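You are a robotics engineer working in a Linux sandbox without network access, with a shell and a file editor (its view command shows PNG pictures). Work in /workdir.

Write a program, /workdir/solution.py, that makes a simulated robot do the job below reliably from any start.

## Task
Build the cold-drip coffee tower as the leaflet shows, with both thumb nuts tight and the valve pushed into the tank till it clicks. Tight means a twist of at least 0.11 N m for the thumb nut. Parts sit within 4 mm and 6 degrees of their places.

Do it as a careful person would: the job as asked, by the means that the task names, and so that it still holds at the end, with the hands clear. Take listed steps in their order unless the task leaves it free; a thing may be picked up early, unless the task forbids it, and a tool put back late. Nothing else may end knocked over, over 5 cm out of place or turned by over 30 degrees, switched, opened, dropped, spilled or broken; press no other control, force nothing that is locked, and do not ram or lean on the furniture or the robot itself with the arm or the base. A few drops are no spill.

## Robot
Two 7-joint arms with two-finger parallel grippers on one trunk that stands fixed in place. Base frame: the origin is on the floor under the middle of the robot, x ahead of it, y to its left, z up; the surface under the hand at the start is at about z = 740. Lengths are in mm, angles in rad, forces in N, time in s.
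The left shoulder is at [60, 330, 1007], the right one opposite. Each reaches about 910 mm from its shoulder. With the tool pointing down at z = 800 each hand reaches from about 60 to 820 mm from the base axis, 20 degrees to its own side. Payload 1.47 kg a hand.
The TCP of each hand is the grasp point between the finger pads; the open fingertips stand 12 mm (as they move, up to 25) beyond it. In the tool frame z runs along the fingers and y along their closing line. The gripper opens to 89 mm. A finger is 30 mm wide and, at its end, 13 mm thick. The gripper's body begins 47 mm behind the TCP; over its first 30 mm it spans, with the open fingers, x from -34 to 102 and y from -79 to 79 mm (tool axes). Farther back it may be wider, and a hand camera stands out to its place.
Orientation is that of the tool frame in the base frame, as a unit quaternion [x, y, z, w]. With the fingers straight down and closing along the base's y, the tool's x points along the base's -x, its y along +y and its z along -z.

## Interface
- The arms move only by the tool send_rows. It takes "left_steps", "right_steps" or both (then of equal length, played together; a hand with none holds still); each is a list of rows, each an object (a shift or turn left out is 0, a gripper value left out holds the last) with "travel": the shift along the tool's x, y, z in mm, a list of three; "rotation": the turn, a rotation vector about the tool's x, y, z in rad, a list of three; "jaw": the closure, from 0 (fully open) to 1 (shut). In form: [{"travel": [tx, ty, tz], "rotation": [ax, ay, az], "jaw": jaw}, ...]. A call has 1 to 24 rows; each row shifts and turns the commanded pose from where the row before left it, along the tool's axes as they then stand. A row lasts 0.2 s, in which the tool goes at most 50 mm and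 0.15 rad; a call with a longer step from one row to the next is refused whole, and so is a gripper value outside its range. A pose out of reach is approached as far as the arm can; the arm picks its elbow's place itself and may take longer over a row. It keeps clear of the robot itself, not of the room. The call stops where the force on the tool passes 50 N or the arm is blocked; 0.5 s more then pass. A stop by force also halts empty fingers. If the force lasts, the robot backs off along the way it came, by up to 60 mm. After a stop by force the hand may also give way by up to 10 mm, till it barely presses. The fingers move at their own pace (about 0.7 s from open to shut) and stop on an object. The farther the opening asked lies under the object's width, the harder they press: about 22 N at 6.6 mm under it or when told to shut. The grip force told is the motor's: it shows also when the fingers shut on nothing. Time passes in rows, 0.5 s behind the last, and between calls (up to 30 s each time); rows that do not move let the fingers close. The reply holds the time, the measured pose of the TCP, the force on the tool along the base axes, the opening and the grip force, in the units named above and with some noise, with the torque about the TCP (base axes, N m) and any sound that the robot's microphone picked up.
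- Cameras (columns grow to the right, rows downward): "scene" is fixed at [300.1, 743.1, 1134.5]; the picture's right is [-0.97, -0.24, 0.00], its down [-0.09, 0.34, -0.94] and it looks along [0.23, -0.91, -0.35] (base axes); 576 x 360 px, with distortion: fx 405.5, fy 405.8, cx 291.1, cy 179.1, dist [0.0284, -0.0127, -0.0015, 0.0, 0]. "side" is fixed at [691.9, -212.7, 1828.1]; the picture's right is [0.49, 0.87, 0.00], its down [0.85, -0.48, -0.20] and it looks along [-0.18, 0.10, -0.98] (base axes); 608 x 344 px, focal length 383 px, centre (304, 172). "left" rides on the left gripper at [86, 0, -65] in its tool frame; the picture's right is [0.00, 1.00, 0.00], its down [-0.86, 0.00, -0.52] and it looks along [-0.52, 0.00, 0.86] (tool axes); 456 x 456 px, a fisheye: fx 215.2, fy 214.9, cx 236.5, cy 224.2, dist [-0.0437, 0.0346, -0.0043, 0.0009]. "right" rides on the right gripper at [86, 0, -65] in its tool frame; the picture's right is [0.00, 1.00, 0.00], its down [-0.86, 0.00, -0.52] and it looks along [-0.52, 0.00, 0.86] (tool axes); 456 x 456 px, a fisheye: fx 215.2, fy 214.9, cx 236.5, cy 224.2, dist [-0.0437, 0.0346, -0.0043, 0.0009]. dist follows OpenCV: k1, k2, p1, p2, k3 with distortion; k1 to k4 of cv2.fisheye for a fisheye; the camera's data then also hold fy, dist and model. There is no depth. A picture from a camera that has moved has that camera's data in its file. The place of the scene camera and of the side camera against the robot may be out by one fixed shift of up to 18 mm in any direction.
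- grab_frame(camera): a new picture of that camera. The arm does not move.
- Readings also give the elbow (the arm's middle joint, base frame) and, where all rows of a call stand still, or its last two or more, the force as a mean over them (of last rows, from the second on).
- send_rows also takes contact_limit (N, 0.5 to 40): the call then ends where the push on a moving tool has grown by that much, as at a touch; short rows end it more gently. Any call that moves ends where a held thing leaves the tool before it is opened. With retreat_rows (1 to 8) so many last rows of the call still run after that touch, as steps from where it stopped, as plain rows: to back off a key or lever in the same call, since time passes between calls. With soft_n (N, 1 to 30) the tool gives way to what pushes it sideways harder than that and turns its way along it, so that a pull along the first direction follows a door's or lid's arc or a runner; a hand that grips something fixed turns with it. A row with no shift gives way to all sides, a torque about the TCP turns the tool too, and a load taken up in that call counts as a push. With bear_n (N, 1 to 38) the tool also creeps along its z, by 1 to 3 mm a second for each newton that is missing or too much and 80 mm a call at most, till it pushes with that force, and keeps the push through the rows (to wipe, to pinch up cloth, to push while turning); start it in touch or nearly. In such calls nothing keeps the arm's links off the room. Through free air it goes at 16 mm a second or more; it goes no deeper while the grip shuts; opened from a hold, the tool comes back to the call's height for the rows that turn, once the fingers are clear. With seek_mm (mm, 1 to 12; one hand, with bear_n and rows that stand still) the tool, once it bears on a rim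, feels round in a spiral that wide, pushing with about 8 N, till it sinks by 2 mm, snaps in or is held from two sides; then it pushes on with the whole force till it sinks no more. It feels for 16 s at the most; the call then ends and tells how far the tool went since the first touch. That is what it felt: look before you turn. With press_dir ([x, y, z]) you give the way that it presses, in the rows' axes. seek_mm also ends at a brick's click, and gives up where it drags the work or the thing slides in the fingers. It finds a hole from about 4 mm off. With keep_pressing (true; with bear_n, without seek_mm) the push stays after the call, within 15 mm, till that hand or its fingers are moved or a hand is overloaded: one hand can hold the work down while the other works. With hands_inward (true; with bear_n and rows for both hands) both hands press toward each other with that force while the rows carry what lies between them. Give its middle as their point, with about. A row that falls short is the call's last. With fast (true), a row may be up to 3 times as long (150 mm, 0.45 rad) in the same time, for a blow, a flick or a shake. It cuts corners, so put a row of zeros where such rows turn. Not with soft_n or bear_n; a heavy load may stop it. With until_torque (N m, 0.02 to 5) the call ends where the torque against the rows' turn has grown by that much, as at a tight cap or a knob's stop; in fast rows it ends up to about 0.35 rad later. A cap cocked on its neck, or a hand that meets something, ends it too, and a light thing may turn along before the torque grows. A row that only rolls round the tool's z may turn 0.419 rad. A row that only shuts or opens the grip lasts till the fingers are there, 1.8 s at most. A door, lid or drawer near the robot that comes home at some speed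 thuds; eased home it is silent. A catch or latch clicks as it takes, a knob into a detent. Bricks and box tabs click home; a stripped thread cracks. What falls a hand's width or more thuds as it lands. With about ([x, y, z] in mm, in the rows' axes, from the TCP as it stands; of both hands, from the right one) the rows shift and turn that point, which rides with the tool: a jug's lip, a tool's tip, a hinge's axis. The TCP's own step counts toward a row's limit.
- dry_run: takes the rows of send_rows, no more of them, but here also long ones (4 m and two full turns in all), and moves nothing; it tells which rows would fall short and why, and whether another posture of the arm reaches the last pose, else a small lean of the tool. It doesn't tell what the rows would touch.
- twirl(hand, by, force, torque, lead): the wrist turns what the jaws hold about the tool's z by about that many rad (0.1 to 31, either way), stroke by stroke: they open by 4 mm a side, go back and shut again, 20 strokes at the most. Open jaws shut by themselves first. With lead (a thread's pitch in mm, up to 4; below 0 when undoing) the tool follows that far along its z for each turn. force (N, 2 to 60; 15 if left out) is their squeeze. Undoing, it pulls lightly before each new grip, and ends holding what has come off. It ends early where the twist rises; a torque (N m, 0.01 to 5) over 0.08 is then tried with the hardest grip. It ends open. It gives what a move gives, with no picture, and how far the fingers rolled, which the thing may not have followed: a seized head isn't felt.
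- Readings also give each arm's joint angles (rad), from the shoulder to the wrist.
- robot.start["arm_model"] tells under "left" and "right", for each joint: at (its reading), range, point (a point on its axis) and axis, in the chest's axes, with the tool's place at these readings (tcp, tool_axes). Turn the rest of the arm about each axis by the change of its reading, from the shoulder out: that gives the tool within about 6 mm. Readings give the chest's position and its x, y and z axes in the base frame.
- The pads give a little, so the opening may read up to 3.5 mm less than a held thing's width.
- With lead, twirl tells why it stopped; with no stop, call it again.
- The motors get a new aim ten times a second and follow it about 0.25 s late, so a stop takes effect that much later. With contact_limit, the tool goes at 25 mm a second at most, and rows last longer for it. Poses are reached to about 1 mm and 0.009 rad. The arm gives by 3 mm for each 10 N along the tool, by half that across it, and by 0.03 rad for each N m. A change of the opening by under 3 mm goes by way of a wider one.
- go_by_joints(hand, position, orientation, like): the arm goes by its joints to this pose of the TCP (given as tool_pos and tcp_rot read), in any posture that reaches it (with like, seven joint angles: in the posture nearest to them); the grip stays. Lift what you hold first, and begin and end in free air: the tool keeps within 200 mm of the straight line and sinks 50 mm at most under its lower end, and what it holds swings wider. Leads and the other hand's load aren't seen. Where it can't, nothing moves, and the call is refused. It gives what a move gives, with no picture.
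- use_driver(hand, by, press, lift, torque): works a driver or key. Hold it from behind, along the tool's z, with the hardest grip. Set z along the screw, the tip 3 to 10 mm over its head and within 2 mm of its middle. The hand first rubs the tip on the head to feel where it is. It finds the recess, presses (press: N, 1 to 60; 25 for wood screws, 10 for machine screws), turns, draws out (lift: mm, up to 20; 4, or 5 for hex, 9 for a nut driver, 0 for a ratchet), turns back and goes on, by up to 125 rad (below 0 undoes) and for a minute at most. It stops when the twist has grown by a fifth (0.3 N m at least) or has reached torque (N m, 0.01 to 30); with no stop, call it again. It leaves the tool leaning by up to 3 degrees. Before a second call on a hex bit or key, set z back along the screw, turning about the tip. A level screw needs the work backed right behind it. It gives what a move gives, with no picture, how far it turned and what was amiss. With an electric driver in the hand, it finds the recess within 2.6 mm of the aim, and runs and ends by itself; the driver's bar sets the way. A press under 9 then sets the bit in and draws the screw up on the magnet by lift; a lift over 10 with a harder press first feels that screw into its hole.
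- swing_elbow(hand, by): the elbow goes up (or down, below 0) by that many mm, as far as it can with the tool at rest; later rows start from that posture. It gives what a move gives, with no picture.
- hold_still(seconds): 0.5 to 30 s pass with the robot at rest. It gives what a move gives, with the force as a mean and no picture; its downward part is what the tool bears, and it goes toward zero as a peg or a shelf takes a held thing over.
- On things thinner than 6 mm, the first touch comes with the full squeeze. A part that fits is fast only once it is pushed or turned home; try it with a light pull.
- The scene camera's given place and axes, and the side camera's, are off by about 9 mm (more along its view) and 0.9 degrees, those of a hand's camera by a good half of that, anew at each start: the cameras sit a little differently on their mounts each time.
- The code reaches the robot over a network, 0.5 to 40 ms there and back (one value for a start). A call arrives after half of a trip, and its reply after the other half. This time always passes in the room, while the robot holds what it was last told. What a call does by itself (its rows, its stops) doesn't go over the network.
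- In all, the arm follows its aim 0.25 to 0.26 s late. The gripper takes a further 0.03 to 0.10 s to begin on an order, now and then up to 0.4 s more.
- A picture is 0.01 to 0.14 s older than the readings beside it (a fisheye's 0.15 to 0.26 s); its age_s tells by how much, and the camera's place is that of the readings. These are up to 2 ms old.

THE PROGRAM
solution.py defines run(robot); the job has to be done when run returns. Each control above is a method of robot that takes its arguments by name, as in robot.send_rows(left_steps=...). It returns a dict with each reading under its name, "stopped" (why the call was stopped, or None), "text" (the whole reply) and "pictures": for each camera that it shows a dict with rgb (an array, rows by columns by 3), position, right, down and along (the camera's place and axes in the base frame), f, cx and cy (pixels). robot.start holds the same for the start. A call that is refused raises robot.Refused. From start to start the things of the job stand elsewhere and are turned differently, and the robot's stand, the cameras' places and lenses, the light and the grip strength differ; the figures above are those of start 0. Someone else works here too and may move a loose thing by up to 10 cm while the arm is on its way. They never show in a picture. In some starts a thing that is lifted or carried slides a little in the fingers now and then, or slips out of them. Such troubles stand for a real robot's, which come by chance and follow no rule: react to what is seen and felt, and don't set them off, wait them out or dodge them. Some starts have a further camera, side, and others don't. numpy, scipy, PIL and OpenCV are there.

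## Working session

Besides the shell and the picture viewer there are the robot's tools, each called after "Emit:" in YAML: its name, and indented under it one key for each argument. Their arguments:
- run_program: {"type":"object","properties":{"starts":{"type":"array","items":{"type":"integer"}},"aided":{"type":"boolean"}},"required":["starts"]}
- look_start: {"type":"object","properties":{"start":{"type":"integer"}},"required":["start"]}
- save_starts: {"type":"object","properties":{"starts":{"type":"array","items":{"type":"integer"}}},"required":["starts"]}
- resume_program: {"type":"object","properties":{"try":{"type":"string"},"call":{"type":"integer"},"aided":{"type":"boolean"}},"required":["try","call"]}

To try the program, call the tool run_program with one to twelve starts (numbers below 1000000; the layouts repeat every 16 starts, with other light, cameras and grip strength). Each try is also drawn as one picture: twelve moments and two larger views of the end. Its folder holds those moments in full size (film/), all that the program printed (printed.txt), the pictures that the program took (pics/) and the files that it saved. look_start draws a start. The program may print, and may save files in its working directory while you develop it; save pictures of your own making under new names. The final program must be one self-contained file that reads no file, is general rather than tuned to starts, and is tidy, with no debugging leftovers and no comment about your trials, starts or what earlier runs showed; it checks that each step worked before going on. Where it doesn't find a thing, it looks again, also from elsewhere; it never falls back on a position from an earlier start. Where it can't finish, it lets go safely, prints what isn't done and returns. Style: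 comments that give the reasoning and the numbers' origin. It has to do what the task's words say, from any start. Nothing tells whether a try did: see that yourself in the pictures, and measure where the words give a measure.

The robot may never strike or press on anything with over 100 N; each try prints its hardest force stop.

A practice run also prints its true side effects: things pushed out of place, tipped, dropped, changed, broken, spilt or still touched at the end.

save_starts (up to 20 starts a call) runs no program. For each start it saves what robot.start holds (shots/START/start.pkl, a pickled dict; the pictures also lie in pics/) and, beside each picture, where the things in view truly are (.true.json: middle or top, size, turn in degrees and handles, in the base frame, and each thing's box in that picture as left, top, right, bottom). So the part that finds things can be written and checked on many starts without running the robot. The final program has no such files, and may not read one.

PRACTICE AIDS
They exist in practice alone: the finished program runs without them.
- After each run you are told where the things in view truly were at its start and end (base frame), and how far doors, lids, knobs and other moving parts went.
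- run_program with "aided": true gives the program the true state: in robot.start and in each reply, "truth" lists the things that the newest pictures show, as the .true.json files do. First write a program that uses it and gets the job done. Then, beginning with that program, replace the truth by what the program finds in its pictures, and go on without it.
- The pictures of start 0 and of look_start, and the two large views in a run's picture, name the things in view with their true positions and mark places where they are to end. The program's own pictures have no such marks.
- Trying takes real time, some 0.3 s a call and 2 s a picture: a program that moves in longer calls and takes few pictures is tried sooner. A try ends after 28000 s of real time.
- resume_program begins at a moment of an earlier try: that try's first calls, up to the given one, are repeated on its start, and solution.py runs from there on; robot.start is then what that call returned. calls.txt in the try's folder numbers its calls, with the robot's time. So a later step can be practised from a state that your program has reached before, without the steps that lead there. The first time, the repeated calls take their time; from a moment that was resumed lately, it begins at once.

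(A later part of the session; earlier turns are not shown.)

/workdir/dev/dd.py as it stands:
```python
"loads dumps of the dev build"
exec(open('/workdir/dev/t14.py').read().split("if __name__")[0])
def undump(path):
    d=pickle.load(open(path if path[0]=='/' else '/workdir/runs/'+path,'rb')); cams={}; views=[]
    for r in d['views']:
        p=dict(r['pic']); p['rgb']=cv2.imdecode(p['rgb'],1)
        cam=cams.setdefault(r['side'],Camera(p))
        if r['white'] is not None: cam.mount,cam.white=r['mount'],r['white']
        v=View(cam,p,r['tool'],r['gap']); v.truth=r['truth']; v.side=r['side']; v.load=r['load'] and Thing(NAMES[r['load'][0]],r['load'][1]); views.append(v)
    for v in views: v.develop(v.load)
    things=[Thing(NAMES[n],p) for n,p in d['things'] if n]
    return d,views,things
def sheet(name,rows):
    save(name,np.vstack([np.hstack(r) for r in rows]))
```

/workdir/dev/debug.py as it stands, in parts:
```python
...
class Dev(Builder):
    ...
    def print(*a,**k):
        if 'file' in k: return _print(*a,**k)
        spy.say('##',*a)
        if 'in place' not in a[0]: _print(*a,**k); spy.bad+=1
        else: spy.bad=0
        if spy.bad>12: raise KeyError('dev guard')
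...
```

Emit:
run_program:
  starts: [148,149,150,151,152,153,154,155,156,157,158,159]

```text
start 148: the program ran to its end; ended at 3767 s after 2089 calls; force stops 0; side effects: none; picture: runs/043_start148/film.png
truly, at the start (base frame, mm): drip stand middle [636.0, -65.0, 864.0], turned -4.0 degrees; small carafe middle [768.0, -344.0, 785.0], turned 74.0 degrees; oak shelf middle [651.0, 136.0, 765.0], turned -90.0 degrees; grounds chamber middle [668.0, -295.0, 783.0], turned 83.0 degrees; filter disc middle [620.0, -446.0, 767.0], turned -79.0 degrees; drip spreader middle [476.0, -391.0, 756.0], turned -27.0 degrees; black shelf middle [746.0, 135.0, 765.0], turned -90.0 degrees; water tank middle [731.0, -186.0, 788.0], turned -69.0 degrees; tank lid middle [551.0, 346.0, 749.0], turned 73.0 degrees; thumb nut middle [489.0, 156.0, 757.0], turned -47.0 degrees; thumb nut middle [578.0, 198.0, 757.0], turned 51.0 degrees; drip valve middle [687.0, -411.0, 809.0], turned -83.0 degrees; shelf board middle [636.0, 136.0, 750.0], turned -90.0 degrees
truly, at the end (base frame, mm): drip stand middle [563.0, -65.0, 864.0], turned -5.0 degrees; small carafe middle [943.0, -508.0, 768.0], turned -72.0 degrees; oak shelf middle [651.0, 136.0, 765.0], turned -90.0 degrees; grounds chamber middle [671.0, -231.0, 774.0], turned -82.0 degrees; filter disc middle [620.0, -446.0, 767.0], turned -79.0 degrees; drip spreader middle [476.0, -391.0, 756.0], turned -27.0 degrees; black shelf middle [746.0, 135.0, 765.0], turned -90.0 degrees; water tank middle [731.0, -186.0, 788.0], turned -69.0 degrees; tank lid middle [551.0, 346.0, 749.0], turned 73.0 degrees; thumb nut middle [489.0, 156.0, 757.0], turned -47.0 degrees; thumb nut middle [578.0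, 198.0, 757.0], turned 51.0 degrees; drip valve middle [687.0, -411.0, 809.0], turned -83.0 degrees
Setback: the carafe has left the fingers.
Looking for the carafe again.
Looking for the carafe again.
Setback: no arm could take the carafe from where it seemed to lie to its place.
Looking for the carafe again.
Setback: no arm could take the carafe from where it seemed to lie to its place.
Looking for the carafe again.
Setback: no arm could take the carafe from where it seemed to lie to its place.
Looking for the carafe again.
Setback: no arm could take the carafe from where it seemed to lie to its place.
Looking for the carafe again.
Setback: no arm could take the carafe from where it seemed to lie to its place.
Looking for the carafe again.
Setback: no arm could take the carafe from where it seemed to lie to its place.
Looking for the carafe again.
Setback: no arm could take the carafe from where it seemed to lie to its place.
Looking for the carafe again.
Setback: no arm could take the carafe from where it seemed to lie to its place.
Looking for the carafe again.
Setback: no arm could take the carafe from where it seemed to lie to its place.
Looking for the carafe again.
Setback: no arm could take the carafe from where it seemed to lie to its place.
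Looking for the carafe again.
Setback: no arm could take the carafe from where it seemed to lie to its place.
Giving up: the same step has failed again and again.
Not done: carafe, oak shelf, grounds chamber, filter disc, drip spreader, black shelf, thumb nut, thumb nut, water tank, drip valve, tank lid.

start 149: the program ran to its end; ended at 1343 s after 654 calls; force stops 0; side effects: none; picture: runs/043_start149/film.png
truly, at the start (base frame, mm): drip stand middle [596.0, 14.0, 864.0], turned -23.0 degrees; small carafe middle [514.0, -428.0, 782.0], turned 162.0 degrees; oak shelf middle [640.0, 245.0, 765.0], turned -90.0 degrees; grounds chamber middle [595.0, -145.0, 775.0], turned -160.0 degrees; filter disc middle [705.0, -432.0, 759.0], turned 158.0 degrees; drip spreader middle [761.0, -318.0, 756.0], turned 3.0 degrees; black shelf middle [735.0, 245.0, 765.0], turned -90.0 degrees; water tank middle [619.0, -310.0, 796.0], turned -39.0 degrees; tank lid middle [467.0, 190.0, 756.0], turned 3.0 degrees; thumb nut middle [576.0, 283.0, 757.0], turned 153.0 degrees; thumb nut middle [455.0, 358.0, 753.0], turned -161.0 degrees; drip valve middle [685.0, -345.0, 809.0], turned -90.0 degrees; shelf board middle [625.0, 245.0, 750.0], turned -90.0 degrees
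truly, at the end (base frame, mm): drip stand middle [536.0, 35.0, 864.0], turned -14.0 degrees; small carafe middle [535.0, 35.0, 799.0], turned -137.0 degrees; oak shelf middle [536.0, 34.0, 880.0], turned -14.0 degrees; grounds chamber middle [536.0, 35.0, 885.0], turned -140.0 degrees; filter disc middle [537.0, 35.0, 890.0], turned 153.0 degrees; drip spreader middle [537.0, 34.0, 921.0], turned 116.0 degrees; black shelf middle [536.0, 34.0, 970.0], turned -14.0 degrees; water tank middle [537.0, 35.0, 997.0], turned 72.0 degrees; tank lid middle [537.0, 34.0, 1047.0], turned -12.0 degrees; thumb nut middle [472.0, 50.0, 985.0], turned 108.0 degrees; thumb nut middle [600.0, 19.0, 985.0], turned -165.0 degrees; drip valve middle [537.0, 35.0, 1019.0], turned -78.0 degrees
The carafe is in place.
The oak shelf is in place.
The grounds chamber is in place.
The filter disc is in place.
The drip spreader is in place.
The black shelf is in place.
The thumb nut is in place.
The thumb nut is in place.
The water tank is in place.
The drip valve is in place.
The tank lid is in place.
The tower is built.

start 150: the program ran to its end; ended at 1444 s after 717 calls; force stops 0; side effects: none; picture: runs/043_start150/film.png
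truly, at the start (base frame, mm): drip stand middle [560.0, -203.0, 864.0], turned -19.0 degrees; small carafe middle [536.0, -591.0, 777.0], turned -50.0 degrees; oak shelf middle [532.0, 116.0, 765.0], turned -87.0 degrees; grounds chamber middle [456.0, -365.0, 783.0], turned 63.0 degrees; filter disc middle [594.0, -403.0, 767.0], turned 64.0 degrees; drip spreader middle [672.0, -415.0, 756.0], turned 89.0 degrees; black shelf middle [627.0, 120.0, 765.0], turned -87.0 degrees; water tank middle [503.0, -494.0, 796.0], turned -108.0 degrees; tank lid middle [430.0, 82.0, 756.0], turned -80.0 degrees; thumb nut middle [459.0, 152.0, 757.0], turned -166.0 degrees; thumb nut middle [342.0, 36.0, 752.0], turned -81.0 degrees; drip valve middle [585.0, -495.0, 809.0], turned -90.0 degrees; shelf board middle [517.0, 115.0, 750.0], turned -87.0 degrees; glassware board middle [525.0, -435.0, 762.0], turned -90.0 degrees; scrap tray middle [585.0, 410.0, 755.0], turned -90.0 degrees
truly, at the end (base frame, mm): drip stand middle [560.0, -202.0, 864.0], turned -19.0 degrees; small carafe middle [560.0, -202.0, 799.0], turned -20.0 degrees; oak shelf middle [560.0, -202.0, 880.0], turned 161.0 degrees; grounds chamber middle [559.0, -201.0, 885.0], turned 18.0 degrees; filter disc middle [559.0, -201.0, 890.0], turned 49.0 degrees; drip spreader middle [560.0, -201.0, 921.0], turned 135.0 degrees; black shelf middle [561.0, -202.0, 970.0], turned -18.0 degrees; water tank middle [562.0, -202.0, 997.0], turned -77.0 degrees; tank lid middle [562.0, -202.0, 1047.0], turned -42.0 degrees; thumb nut middle [498.0, -181.0, 985.0], turned -164.0 degrees; thumb nut middle [623.0, -223.0, 985.0], turned -159.0 degrees; drip valve middle [562.0, -202.0, 1019.0], turned -60.0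 degrees
The carafe is in place.
The oak shelf is in place.
The grounds chamber is in place.
Setback: the filter disc has left the fingers.
Looking for the filter disc again.
The filter disc is in place.
The drip spreader is in place.
The black shelf is in place.
The thumb nut is in place.
Setback: the fingers shut to 28 mm, which is not the thumb nut's width.
The thumb nut is in place.
The water tank is in place.
The drip valve is in place.
The tank lid is in place.
The tower is built.

start 151: the program ran to its end; ended at 1454 s after 709 calls; force stops 0; side effects: none; picture: runs/043_start151/film.png
truly, at the start (base frame, mm): drip stand middle [701.0, -114.0, 864.0], turned 172.0 degrees; small carafe middle [556.0, -254.0, 785.0], turned 89.0 degrees; oak shelf middle [693.0, 177.0, 765.0], turned -90.0 degrees; grounds chamber middle [746.0, -488.0, 775.0], turned 45.0 degrees; filter disc middle [661.0, -341.0, 767.0], turned 116.0 degrees; drip spreader middle [578.0, -507.0, 748.0], turned 148.0 degrees; black shelf middle [788.0, 177.0, 765.0], turned -90.0 degrees; water tank middle [610.0, -427.0, 796.0], turned 164.0 degrees; tank lid middle [582.0, 192.0, 756.0], turned 149.0 degrees; thumb nut middle [709.0, 349.0, 749.0], turned 45.0 degrees; thumb nut middle [503.0, 203.0, 749.0], turned -164.0 degrees; drip valve middle [735.0, -395.0, 809.0], turned -90.0 degrees; glassware board middle [675.0, -335.0, 762.0], turned -90.0 degrees; shelf board middle [678.0, 177.0, 750.0], turned -90.0 degrees
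truly, at the end (base frame, mm): drip stand middle [582.0, -115.0, 864.0], turned 172.0 degrees; small carafe middle [582.0, -114.0, 799.0], turned 87.0 degrees; oak shelf middle [583.0, -115.0, 880.0], turned 171.0 degrees; grounds chamber middle [584.0, -114.0, 885.0], turned 105.0 degrees; filter disc middle [584.0, -115.0, 890.0], turned 173.0 degrees; drip spreader middle [584.0, -114.0, 921.0], turned -167.0 degrees; black shelf middle [582.0, -115.0, 970.0], turned 171.0 degrees; water tank middle [581.0, -115.0, 997.0], turned -136.0 degrees; tank lid middle [582.0, -115.0, 1047.0], turned -167.0 degrees; thumb nut middle [648.0, -125.0, 985.0], turned -153.0 degrees; thumb nut middle [517.0, -106.0, 985.0], turned 130.0 degrees; drip valve middle [581.0, -115.0, 1019.0], turned -90.0 degrees
The carafe is in place.
The oak shelf is in place.
The grounds chamber is in place.
The filter disc is in place.
The drip spreader is in place.
The black shelf is in place.
The thumb nut is in place.
Looking for the thumb nut again.
The thumb nut is in place.
The water tank is in place.
The drip valve is in place.
The tank lid is in place.
The tower is built.

start 152: the program ran to its end; ended at 1311 s after 665 calls; force stops 0; side effects: none; picture: runs/043_start152/film.png
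truly, at the start (base frame, mm): drip stand middle [554.0, -79.0, 864.0], turned 0.0 degrees; small carafe middle [697.0, -373.0, 785.0], turned 138.0 degrees; oak shelf middle [592.0, 150.0, 765.0], turned -87.0 degrees; grounds chamber middle [571.0, -455.0, 783.0], turned 90.0 degrees; filter disc middle [442.0, -297.0, 767.0], turned 63.0 degrees; drip spreader middle [417.0, -459.0, 755.0], turned -169.0 degrees; black shelf middle [687.0, 155.0, 765.0], turned -87.0 degrees; water tank middle [693.0, -193.0, 788.0], turned 148.0 degrees; tank lid middle [550.0, 331.0, 749.0], turned 105.0 degrees; thumb nut middle [405.0, 222.0, 754.0], turned -152.0 degrees; thumb nut middle [527.0, 179.0, 757.0], turned 103.0 degrees; drip valve middle [640.0, -411.0, 809.0], turned -88.0 degrees; shelf board middle [577.0, 149.0, 750.0], turned -87.0 degrees; glassware board middle [579.0, -353.0, 762.0], turned -88.0 degrees
truly, at the end (base frame, mm): drip stand middle [554.0, -79.0, 864.0], turned 0.0 degrees; small carafe middle [554.0, -79.0, 799.0], turned -163.0 degrees; oak shelf middle [553.0, -79.0, 880.0], turned 180.0 degrees; grounds chamber middle [553.0, -80.0, 885.0], turned 59.0 degrees; filter disc middle [553.0, -80.0, 890.0], turned 40.0 degrees; drip spreader middle [553.0, -80.0, 921.0], turned -21.0 degrees; black shelf middle [555.0, -80.0, 970.0], turned 0.0 degrees; water tank middle [555.0, -81.0, 997.0], turned 163.0 degrees; tank lid middle [555.0, -80.0, 1047.0], turned -179.0 degrees; thumb nut middle [488.0, -79.0, 985.0], turned -158.0 degrees; thumb nut middle [620.0, -79.0, 985.0], turned 79.0 degrees; drip valve middle [555.0, -81.0, 1019.0], turned 2.0 degrees
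The carafe is in place.
The oak shelf is in place.
The grounds chamber is in place.
Setback: the fingers shut to 0 mm, which is not the filter disc's width.
Looking for the filter disc again.
The filter disc is in place.
The drip spreader is in place.
The black shelf is in place.
The thumb nut is in place.
The thumb nut is in place.
The water tank is in place.
The drip valve is in place.
The tank lid is in place.
The tower is built.

start 153: the program ran to its end; ended at 1247 s after 596 calls; force stops 0; side effects: none; picture: runs/043_start153/film.png
truly, at the start (base frame, mm): drip stand middle [508.0, -64.0, 864.0], turned 8.0 degrees; small carafe middle [432.0, -316.0, 785.0], turned 27.0 degrees; oak shelf middle [590.0, 145.0, 765.0], turned -90.0 degrees; grounds chamber middle [664.0, -241.0, 775.0], turned 175.0 degrees; filter disc middle [449.0, -564.0, 759.0], turned 125.0 degrees; drip spreader middle [538.0, -448.0, 756.0], turned 24.0 degrees; black shelf middle [685.0, 145.0, 765.0], turned -90.0 degrees; water tank middle [569.0, -181.0, 788.0], turned 97.0 degrees; tank lid middle [488.0, 304.0, 749.0], turned 22.0 degrees; thumb nut middle [428.0, 160.0, 757.0], turned 85.0 degrees; thumb nut middle [485.0, 184.0, 757.0], turned 39.0 degrees; drip valve middle [635.0, -445.0, 809.0], turned -90.0 degrees; shelf board middle [575.0, 145.0, 750.0], turned -90.0 degrees; glassware board middle [575.0, -385.0, 762.0], turned -90.0 degrees; scrap tray middle [635.0, 460.0, 755.0], turned -90.0 degrees
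truly, at the end (base frame, mm): drip stand middle [507.0, -65.0, 864.0], turned 7.0 degrees; small carafe middle [508.0, -63.0, 799.0], turned 26.0 degrees; oak shelf middle [507.0, -64.0, 880.0], turned -173.0 degrees; grounds chamber middle [507.0, -63.0, 885.0], turned -156.0 degrees; filter disc middle [506.0, -64.0, 890.0], turned -178.0 degrees; drip spreader middle [506.0, -63.0, 921.0], turned 67.0 degrees; black shelf middle [507.0, -64.0, 970.0], turned -173.0 degrees; water tank middle [507.0, -64.0, 997.0], turned 127.0 degrees; tank lid middle [508.0, -65.0, 1047.0], turned 97.0 degrees; thumb nut middle [441.0, -73.0, 985.0], turned 35.0 degrees; thumb nut middle [572.0, -56.0, 985.0], turned 37.0 degrees; drip valve middle [507.0, -64.0, 1019.0], turned -45.0 degrees
The carafe is in place.
The oak shelf is in place.
The grounds chamber is in place.
The filter disc is in place.
The drip spreader is in place.
The black shelf is in place.
The thumb nut is in place.
The thumb nut is in place.
The water tank is in place.
The drip valve is in place.
The tank lid is in place.
The tower is built.

start 154: the program ran to its end; ended at 1235 s after 589 calls; force stops 0; side effects: none; picture: runs/043_start154/film.png
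truly, at the start (base frame, mm): drip stand middle [468.0, -52.0, 864.0], turned 86.0 degrees; small carafe middle [514.0, -331.0, 785.0], turned 174.0 degrees; oak shelf middle [540.0, 195.0, 765.0], turned -90.0 degrees; grounds chamber middle [562.0, -485.0, 764.0], turned 28.0 degrees; filter disc middle [587.0, -299.0, 767.0], turned 99.0 degrees; drip spreader middle [684.0, -479.0, 748.0], turned 49.0 degrees; black shelf middle [635.0, 195.0, 765.0], turned -90.0 degrees; water tank middle [619.0, -205.0, 796.0], turned -28.0 degrees; tank lid middle [445.0, 176.0, 756.0], turned 69.0 degrees; thumb nut middle [450.0, 323.0, 754.0], turned -173.0 degrees; thumb nut middle [353.0, 134.0, 753.0], turned 69.0 degrees; drip valve middle [594.0, -363.0, 809.0], turned -87.0 degrees; shelf board middle [525.0, 195.0, 750.0], turned -90.0 degrees; glassware board middle [530.0, -306.0, 762.0], turned -87.0 degrees; scrap tray middle [585.0, 510.0, 755.0], turned -90.0 degrees
truly, at the end (base frame, mm): drip stand middle [468.0, -52.0, 864.0], turned 86.0 degrees; small carafe middle [467.0, -51.0, 799.0], turned -156.0 degrees; oak shelf middle [468.0, -53.0, 880.0], turned -94.0 degrees; grounds chamber middle [469.0, -52.0, 885.0], turned 161.0 degrees; filter disc middle [468.0, -51.0, 890.0], turned 70.0 degrees; drip spreader middle [469.0, -52.0, 921.0], turned 94.0 degrees; black shelf middle [469.0, -51.0, 970.0], turned -94.0 degrees; water tank middle [468.0, -52.0, 997.0], turned -59.0 degrees; tank lid middle [469.0, -52.0, 1047.0], turned -20.0 degrees; thumb nut middle [463.0, -118.0, 985.0], turned -2.0 degrees; thumb nut middle [473.0, 14.0, 985.0], turned 107.0 degrees; drip valve middle [468.0, -52.0, 1019.0], turned -27.0 degrees
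The carafe is in place.
The oak shelf is in place.
The grounds chamber is in place.
The filter disc is in place.
The drip spreader is in place.
The black shelf is in place.
The thumb nut is in place.
The thumb nut is in place.
The water tank is in place.
The drip valve is in place.
The tank lid is in place.
The tower is built.

start 155: the program ran to its end; ended at 1378 s after 710 calls; force stops 0; side effects: none; picture: runs/043_start155/film.png
truly, at the start (base frame, mm): drip stand middle [565.0, -227.0, 864.0], turned -83.0 degrees; small carafe middle [657.0, -656.0, 777.0], turned -160.0 degrees; oak shelf middle [640.0, 45.0, 765.0], turned -90.0 degrees; grounds chamber middle [697.0, -466.0, 783.0], turned 106.0 degrees; filter disc middle [639.0, -547.0, 767.0], turned 32.0 degrees; drip spreader middle [570.0, -604.0, 756.0], turned 148.0 degrees; black shelf middle [735.0, 45.0, 765.0], turned -90.0 degrees; water tank middle [703.0, -154.0, 788.0], turned 169.0 degrees; tank lid middle [466.0, 100.0, 756.0], turned 1.0 degrees; thumb nut middle [579.0, 67.0, 757.0], turned 85.0 degrees; thumb nut middle [556.0, 190.0, 749.0], turned -10.0 degrees; drip valve middle [685.0, -545.0, 809.0], turned -90.0 degrees; glassware board middle [625.0, -485.0, 762.0], turned -90.0 degrees; shelf board middle [625.0, 45.0, 750.0], turned -90.0 degrees
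truly, at the end (base frame, mm): drip stand middle [566.0, -226.0, 864.0], turned -83.0 degrees; small carafe middle [565.0, -225.0, 799.0], turned -116.0 degrees; oak shelf middle [567.0, -227.0, 880.0], turned -83.0 degrees; grounds chamber middle [567.0, -226.0, 885.0], turned 136.0 degrees; filter disc middle [568.0, -226.0, 890.0], turned 123.0 degrees; drip spreader middle [568.0, -226.0, 921.0], turned -107.0 degrees; black shelf middle [567.0, -227.0, 970.0], turned -83.0 degrees; water tank middle [568.0, -226.0, 997.0], turned 124.0 degrees; tank lid middle [568.0, -227.0, 1047.0], turned 16.0 degrees; thumb nut middle [558.0, -160.0, 985.0], turned -2.0 degrees; thumb nut middle [574.0, -291.0, 985.0], turned -135.0 degrees; drip valve middle [568.0, -226.0, 1019.0], turned -60.0 degrees
The carafe is in place.
The oak shelf is in place.
The grounds chamber is in place.
The filter disc is in place.
The drip spreader is in place.
The black shelf is in place.
The thumb nut is in place.
Looking for the thumb nut again.
The thumb nut is in place.
The water tank is in place.
The drip valve is in place.
The tank lid is in place.
The tower is built.

start 156: the program ran to its end; ended at 1267 s after 593 calls; force stops 0; side effects: none; picture: runs/043_start156/film.png
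truly, at the start (base frame, mm): drip stand middle [471.0, -57.0, 864.0], turned 179.0 degrees; small carafe middle [480.0, -304.0, 785.0], turned 101.0 degrees; oak shelf middle [549.0, 176.0, 765.0], turned -91.0 degrees; grounds chamber middle [743.0, -415.0, 764.0], turned -81.0 degrees; filter disc middle [512.0, -506.0, 759.0], turned -71.0 degrees; drip spreader middle [676.0, -322.0, 756.0], turned -110.0 degrees; black shelf middle [644.0, 174.0, 765.0], turned -91.0 degrees; water tank middle [623.0, -53.0, 788.0], turned -162.0 degrees; tank lid middle [364.0, 161.0, 754.0], turned -77.0 degrees; thumb nut middle [411.0, 334.0, 749.0], turned -18.0 degrees; thumb nut middle [414.0, 248.0, 757.0], turned 101.0 degrees; drip valve middle [585.0, -395.0, 809.0], turned -90.0 degrees; shelf board middle [534.0, 177.0, 750.0], turned -91.0 degrees; glassware board middle [525.0, -335.0, 762.0], turned -90.0 degrees
truly, at the end (base frame, mm): drip stand middle [471.0, -55.0, 864.0], turned -179.0 degrees; small carafe middle [471.0, -56.0, 799.0], turned 103.0 degrees; oak shelf middle [472.0, -54.0, 880.0], turned 0.0 degrees; grounds chamber middle [472.0, -54.0, 885.0], turned -114.0 degrees; filter disc middle [471.0, -54.0, 890.0], turned 15.0 degrees; drip spreader middle [472.0, -55.0, 921.0], turned -94.0 degrees; black shelf middle [472.0, -55.0, 970.0], turned 0.0 degrees; water tank middle [472.0, -54.0, 997.0], turned -147.0 degrees; tank lid middle [472.0, -55.0, 1047.0], turned -136.0 degrees; thumb nut middle [537.0, -54.0, 985.0], turned -97.0 degrees; thumb nut middle [405.0, -55.0, 985.0], turned -33.0 degrees; drip valve middle [472.0, -54.0, 1019.0], turned -90.0 degrees
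The carafe is in place.
The oak shelf is in place.
The grounds chamber is in place.
Looking for the filter disc again.
The filter disc is in place.
The drip spreader is in place.
The black shelf is in place.
The thumb nut is in place.
The thumb nut is in place.
The water tank is in place.
The drip valve is in place.
The tank lid is in place.
The tower is built.

start 157: the program ran to its end; ended at 1357 s after 663 calls; force stops 0; side effects: none; picture: runs/043_start157/film.png
truly, at the start (base frame, mm): drip stand middle [587.0, -181.0, 864.0], turned 52.0 degrees; small carafe middle [627.0, -563.0, 783.0], turned -150.0 degrees; oak shelf middle [643.0, 84.0, 765.0], turned -91.0 degrees; grounds chamber middle [739.0, -154.0, 775.0], turned -138.0 degrees; filter disc middle [459.0, -380.0, 763.0], turned 132.0 degrees; drip spreader middle [549.0, -405.0, 756.0], turned -137.0 degrees; black shelf middle [738.0, 83.0, 765.0], turned -91.0 degrees; water tank middle [795.0, -472.0, 788.0], turned -41.0 degrees; tank lid middle [538.0, 102.0, 756.0], turned -173.0 degrees; thumb nut middle [693.0, 211.0, 754.0], turned -108.0 degrees; thumb nut middle [471.0, 241.0, 749.0], turned -173.0 degrees; drip valve middle [688.0, -493.0, 809.0], turned -92.0 degrees; shelf board middle [628.0, 85.0, 750.0], turned -91.0 degrees; glassware board middle [631.0, -431.0, 762.0], turned -92.0 degrees
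truly, at the end (base frame, mm): drip stand middle [587.0, -180.0, 864.0], turned 52.0 degrees; small carafe middle [587.0, -179.0, 799.0], turned -146.0 degrees; oak shelf middle [587.0, -181.0, 880.0], turned 52.0 degrees; grounds chamber middle [588.0, -182.0, 885.0], turned -170.0 degrees; filter disc middle [588.0, -183.0, 890.0], turned -169.0 degrees; drip spreader middle [589.0, -182.0, 921.0], turned -62.0 degrees; black shelf middle [588.0, -180.0, 970.0], turned -128.0 degrees; water tank middle [587.0, -179.0, 997.0], turned -48.0 degrees; tank lid middle [587.0, -179.0, 1047.0], turned 86.0 degrees; thumb nut middle [546.0, -232.0, 985.0], turned 149.0 degrees; thumb nut middle [628.0, -128.0, 985.0], turned -179.0 degrees; drip valve middle [587.0, -179.0, 1019.0], turned -31.0 degrees
The carafe is in place.
The oak shelf is in place.
The grounds chamber is in place.
The filter disc is in place.
The drip spreader is in place.
The black shelf is in place.
The thumb nut is in place.
Looking for the thumb nut again.
The thumb nut is in place.
The water tank is in place.
The drip valve is in place.
The tank lid is in place.
The tower is built.

start 158: the program ran to its end; ended at 1402 s after 708 calls; force stops 0; side effects: none; picture: runs/043_start158/film.png
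truly, at the start (base frame, mm): drip stand middle [561.0, -211.0, 864.0], turned -93.0 degrees; small carafe middle [477.0, -511.0, 785.0], turned 150.0 degrees; oak shelf middle [640.0, 45.0, 765.0], turned -90.0 degrees; grounds chamber middle [556.0, -367.0, 783.0], turned -31.0 degrees; filter disc middle [499.0, -671.0, 759.0], turned -100.0 degrees; drip spreader middle [620.0, -582.0, 756.0], turned -56.0 degrees; black shelf middle [735.0, 45.0, 765.0], turned -90.0 degrees; water tank middle [735.0, -299.0, 788.0], turned 111.0 degrees; tank lid middle [556.0, 32.0, 756.0], turned 43.0 degrees; thumb nut middle [495.0, 151.0, 757.0], turned -124.0 degrees; thumb nut middle [554.0, 179.0, 749.0], turned -98.0 degrees; drip valve middle [685.0, -545.0, 809.0], turned -90.0 degrees; shelf board middle [625.0, 45.0, 750.0], turned -90.0 degrees; glassware board middle [625.0, -485.0, 762.0], turned -90.0 degrees
truly, at the end (base frame, mm): drip stand middle [560.0, -211.0, 864.0], turned -93.0 degrees; small carafe middle [561.0, -210.0, 799.0], turned -180.0 degrees; oak shelf middle [560.0, -211.0, 880.0], turned -93.0 degrees; grounds chamber middle [561.0, -212.0, 885.0], turned -16.0 degrees; filter disc middle [561.0, -213.0, 890.0], turned -101.0 degrees; drip spreader middle [561.0, -213.0, 921.0], turned -55.0 degrees; black shelf middle [561.0, -211.0, 970.0], turned -93.0 degrees; water tank middle [561.0, -212.0, 997.0], turned 96.0 degrees; tank lid middle [561.0, -211.0, 1047.0], turned 28.0 degrees; thumb nut middle [564.0, -145.0, 985.0], turned 148.0 degrees; thumb nut middle [557.0, -277.0, 985.0], turned -153.0 degrees; drip valve middle [561.0, -212.0, 1019.0], turned -75.0 degrees
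The carafe is in place.
The oak shelf is in place.
The grounds chamber is in place.
The filter disc is in place.
The drip spreader is in place.
The black shelf is in place.
The thumb nut is in place.
Looking for the thumb nut again.
The thumb nut is in place.
The water tank is in place.
The drip valve is in place.
The tank lid is in place.
The tower is built.

start 159: the program ran to its end; ended at 1280 s after 624 calls; force stops 0; side effects: none; picture: runs/043_start159/film.png
truly, at the start (base frame, mm): drip stand middle [525.0, -173.0, 864.0], turned 120.0 degrees; small carafe middle [580.0, -439.0, 785.0], turned -102.0 degrees; oak shelf middle [590.0, 95.0, 765.0], turned -90.0 degrees; grounds chamber middle [718.0, -219.0, 775.0], turned -74.0 degrees; filter disc middle [632.0, -570.0, 763.0], turned -16.0 degrees; drip spreader middle [495.0, -356.0, 756.0], turned -136.0 degrees; black shelf middle [685.0, 95.0, 765.0], turned -90.0 degrees; water tank middle [693.0, -129.0, 788.0], turned -15.0 degrees; tank lid middle [437.0, 61.0, 756.0], turned 42.0 degrees; thumb nut middle [592.0, 257.0, 749.0], turned -41.0 degrees; thumb nut middle [516.0, 93.0, 757.0], turned 59.0 degrees; drip valve middle [635.0, -495.0, 809.0], turned -90.0 degrees; glassware board middle [575.0, -435.0, 762.0], turned -90.0 degrees; shelf board middle [575.0, 95.0, 750.0], turned -90.0 degrees
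truly, at the end (base frame, mm): drip stand middle [524.0, -173.0, 864.0], turned 119.0 degrees; small carafe middle [524.0, -173.0, 799.0], turned -118.0 degrees; oak shelf middle [524.0, -172.0, 880.0], turned -61.0 degrees; grounds chamber middle [525.0, -173.0, 885.0], turned -90.0 degrees; filter disc middle [524.0, -172.0, 890.0], turned 25.0 degrees; drip spreader middle [525.0, -172.0, 921.0], turned -93.0 degrees; black shelf middle [524.0, -173.0, 970.0], turned -61.0 degrees; water tank middle [525.0, -173.0, 997.0], turned -15.0 degrees; tank lid middle [526.0, -173.0, 1047.0], turned 87.0 degrees; thumb nut middle [492.0, -115.0, 985.0], turned -76.0 degrees; thumb nut middle [556.0, -231.0, 985.0], turned -64.0 degrees; drip valve middle [525.0, -173.0, 1019.0], turned -60.0 degrees
The carafe is in place.
The oak shelf is in place.
The grounds chamber is in place.
The filter disc is in place.
The drip spreader is in place.
The black shelf is in place.
The thumb nut is in place.
The thumb nut is in place.
The water tank is in place.
The drip valve is in place.
The tank lid is in place.
The tower is built.
```

View /workdir/runs/043_start148/film.png

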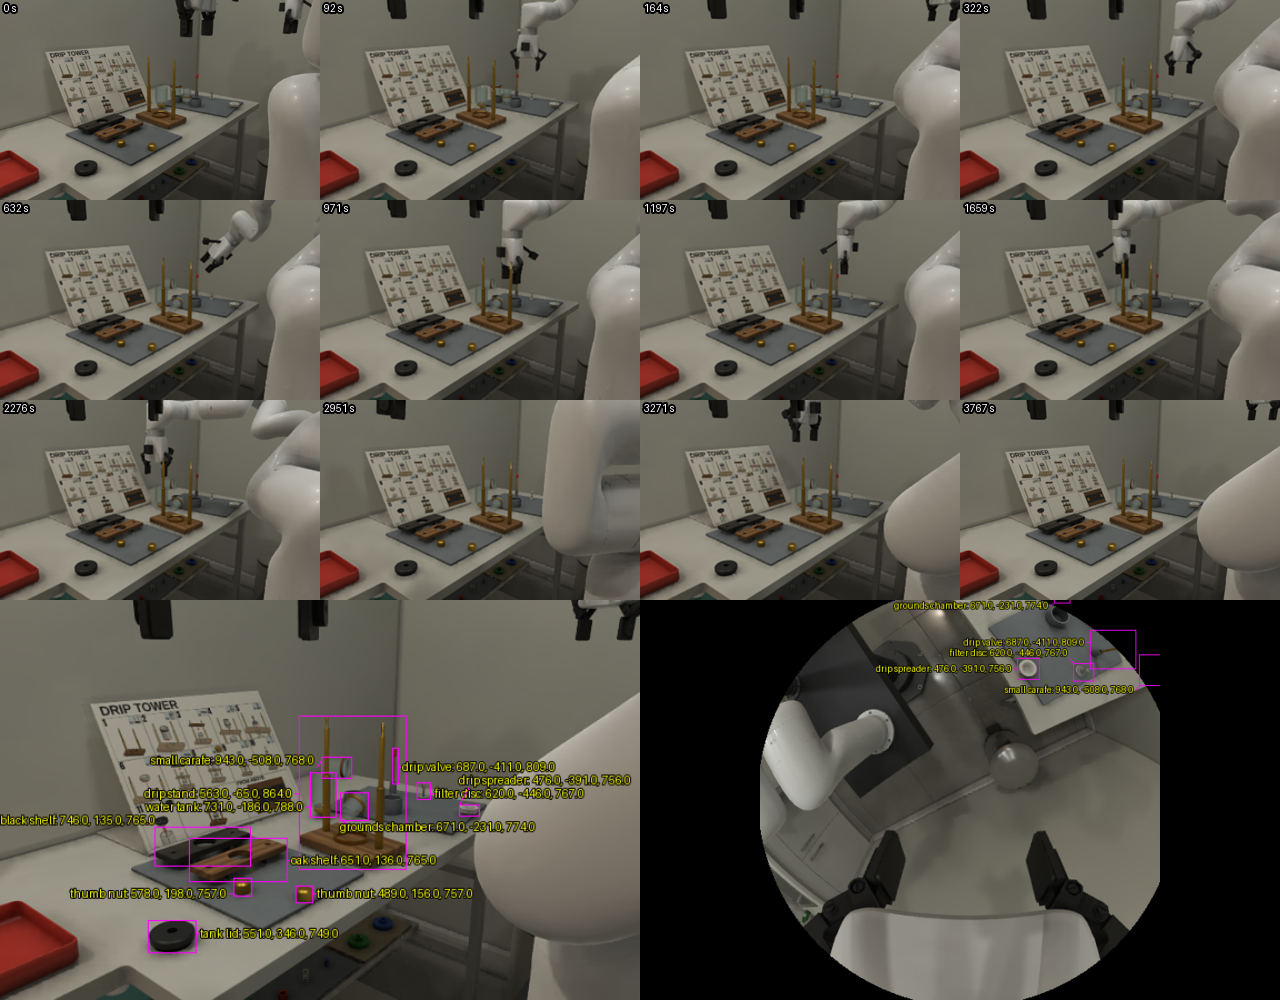

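```bash
cd /workdir; ls runs/043_start148/film; sed -n '150,260p' runs/043_start148/calls.txt | awk '{printf "%s %s %s; ", $1,$2,$4}'; cat dev/rp.py
```

```text
00_0s.png
01_92s.png
02_164s.png
03_322s.png
04_632s.png
05_971s.png
06_1197s.png
07_1659s.png
08_2276s.png
09_2951s.png
10_3271s.png
11_3767s.png
150 263.5 hold_still; 151 263.5 grab_frame; 152 266.1 send_rows; 153 267.4 swing_elbow; 154 268.3 send_rows; 155 271.4 send_rows; 156 272.8 send_rows; 157 275.5 send_rows; 158 278.4 send_rows; 159 279.2 send_rows; 160 280.5 send_rows; 161 285.9 send_rows; 162 286.9 hold_still; 163 286.9 grab_frame; 164 289.5 send_rows; 165 290.5 hold_still; 166 290.5 grab_frame; 167 293.8 send_rows; 168 295.0 swing_elbow; 169 296.0 hold_still; 170 296.0 grab_frame; 171 299.0 send_rows; 172 300.2 swing_elbow; 173 301.2 hold_still; 174 301.2 grab_frame; 175 304.4 send_rows; 176 305.6 swing_elbow; 177 306.6 hold_still; 178 306.6 grab_frame; 179 309.0 send_rows; 180 310.0 hold_still; 181 310.0 grab_frame; 182 316.7 send_rows; 183 321.7 send_rows; 184 322.7 hold_still; 185 322.7 grab_frame; 186 325.1 send_rows; 187 326.1 hold_still; 188 326.1 grab_frame; 189 329.4 send_rows; 190 330.4 hold_still; 191 330.4 grab_frame; 192 333.4 send_rows; 193 334.6 swing_elbow; 194 335.6 hold_still; 195 335.6 grab_frame; 196 338.9 send_rows; 197 339.9 hold_still; 198 339.9 grab_frame; 199 342.3 send_rows; 200 343.4 hold_still; 201 343.4 grab_frame; 202 347.5 send_rows; 203 351.2 send_rows; 204 355.1 send_rows; 205 356.2 hold_still; 206 356.2 grab_frame; 207 358.2 send_rows; 208 359.2 hold_still; 209 359.2 grab_frame; 210 363.6 send_rows; 211 364.6 hold_still; 212 364.6 grab_frame; 213 369.7 send_rows; 214 371.0 swing_elbow; 215 372.0 hold_still; 216 372.1 grab_frame; 217 374.9 send_rows; 218 375.9 hold_still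; 219 375.9 grab_frame; 220 377.9 send_rows; 221 378.9 hold_still; 222 378.9 grab_frame; 223 382.2 send_rows; 224 385.6 send_rows; 225 386.9 swing_elbow; 226 390.2 send_rows; 227 393.8 send_rows; 228 394.8 hold_still; 229 394.8 grab_frame; 230 397.2 send_rows; 231 398.4 swing_elbow; 232 399.4 hold_still; 233 399.5 grab_frame; 234 402.7 send_rows; 235 403.7 hold_still; 236 403.7 grab_frame; 237 406.7 send_rows; 238 408.0 swing_elbow; 239 409.0 hold_still; 240 409.0 grab_frame; 241 412.2 send_rows; 242 413.2 hold_still; 243 413.2 grab_frame; 244 415.7 send_rows; 245 416.7 hold_still; 246 416.7 grab_frame; 247 429.4 send_rows; 248 433.8 send_rows; 249 434.9 hold_still; 250 434.9 grab_frame; 251 437.5 send_rows; 252 438.8 swing_elbow; 253 439.8 hold_still; 254 439.8 grab_frame; 255 442.2 send_rows; 256 443.3 hold_still; 257 443.3 grab_frame; 258 447.9 send_rows; 259 449.2 swing_elbow; 260 450.2 hold_still; "rebuilds the survey views of any run from its pics folder"
exec(open('/workdir/dev/dd.py').read())
import json
_r,_a=np.array([0,1.,0]),unit([-0.52,0,0.86]); NOM=np.eye(4); NOM[:3,:3]=np.array([_r,np.cross(_a,_r),_a]).T; NOM[:3,3]=CAMERA
def pics_of(run,count=None):
    cams={}; views=[]
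    fs=[f for f in sorted(glob.glob('/workdir/runs/%s/pics/*_[lr]*.json'%run),key=lambda f:int(os.path.basename(f).split('_')[0])) if '/000_' not in f and 'true' not in f]
    for f in fs[:count]:
        p=json.load(open(f)); p['rgb']=cv2.imread(f[:-4]+'png')[...,::-1].copy(); s=f[:-5].split('_')[-1]
        cam=cams.setdefault(s,Camera(p))
        given=pose(p['position'],Rotation.from_matrix(np.array([p['right'],p['down'],p['along']]).T).as_rotvec())
        v=View(cam,p,given@inverse(NOM),JAW_OPEN); v.side=s; v.name=os.path.basename(f); views.append(v)
    for s,cam in cams.items(): cam.calibrate([v for v in views if v.side==s][:6])
    for v in views: v.develop()
    return cams,views
```

```bash
cd /workdir; sed -n '135,165p' runs/043_start148/calls.txt | awk '{printf "%s %s %s; ", $1,$2,$4}'; ls runs/043_start148/pics | grep "^1[4-7][0-9]_.*png" | tr '\n' ' '; python - <<'E'
import cv2,numpy as np,glob
R='runs/043_start148/'
f=[cv2.imread(R+'film/'+n) for n in ('02_164s.png','03_322s.png','11_3767s.png')]
h,w=f[0].shape[:2]; print(h,w)
top=np.hstack([cv2.resize(x[int(.25*h):int(.72*h),int(.42*w):int(.84*w)],(456,320),interpolation=cv2.INTER_CUBIC) for x in f])
ps=[p for p in sorted(glob.glob(R+'pics/1[4-7][0-9]_right.png'))]
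print(ps)
ims=[cv2.imread(p) for p in ps if 143<=int(p.split('/')[-1][:3])<=171][:6]
cv2.imwrite('view/a.png',np.vstack([top,np.hstack(ims[:3]),np.hstack(ims[3:6])]))
E
```

```text
135 241.5 hold_still; 136 241.5 grab_frame; 137 244.4 send_rows; 138 245.4 hold_still; 139 245.5 grab_frame; 140 248.3 send_rows; 141 249.3 hold_still; 142 249.3 grab_frame; 143 256.6 send_rows; 144 257.6 hold_still; 145 257.6 grab_frame; 146 259.1 send_rows; 147 260.1 hold_still; 148 260.1 grab_frame; 149 262.5 send_rows; 150 263.5 hold_still; 151 263.5 grab_frame; 152 266.1 send_rows; 153 267.4 swing_elbow; 154 268.3 send_rows; 155 271.4 send_rows; 156 272.8 send_rows; 157 275.5 send_rows; 158 278.4 send_rows; 159 279.2 send_rows; 160 280.5 send_rows; 161 285.9 send_rows; 162 286.9 hold_still; 163 286.9 grab_frame; 164 289.5 send_rows; 165 290.5 hold_still; 153_right.png 156_right.png 159_right.png 163_right.png 166_right.png 169_right.png 173_right.png 176_right.png 179_right.png 400 640
['runs/043_start148/pics/153_right.png', 'runs/043_start148/pics/156_right.png', 'runs/043_start148/pics/159_right.png', 'runs/043_start148/pics/163_right.png', 'runs/043_start148/pics/166_right.png', 'runs/043_start148/pics/169_right.png', 'runs/043_start148/pics/173_right.png', 'runs/043_start148/pics/176_right.png', 'runs/043_start148/pics/179_right.png']
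```

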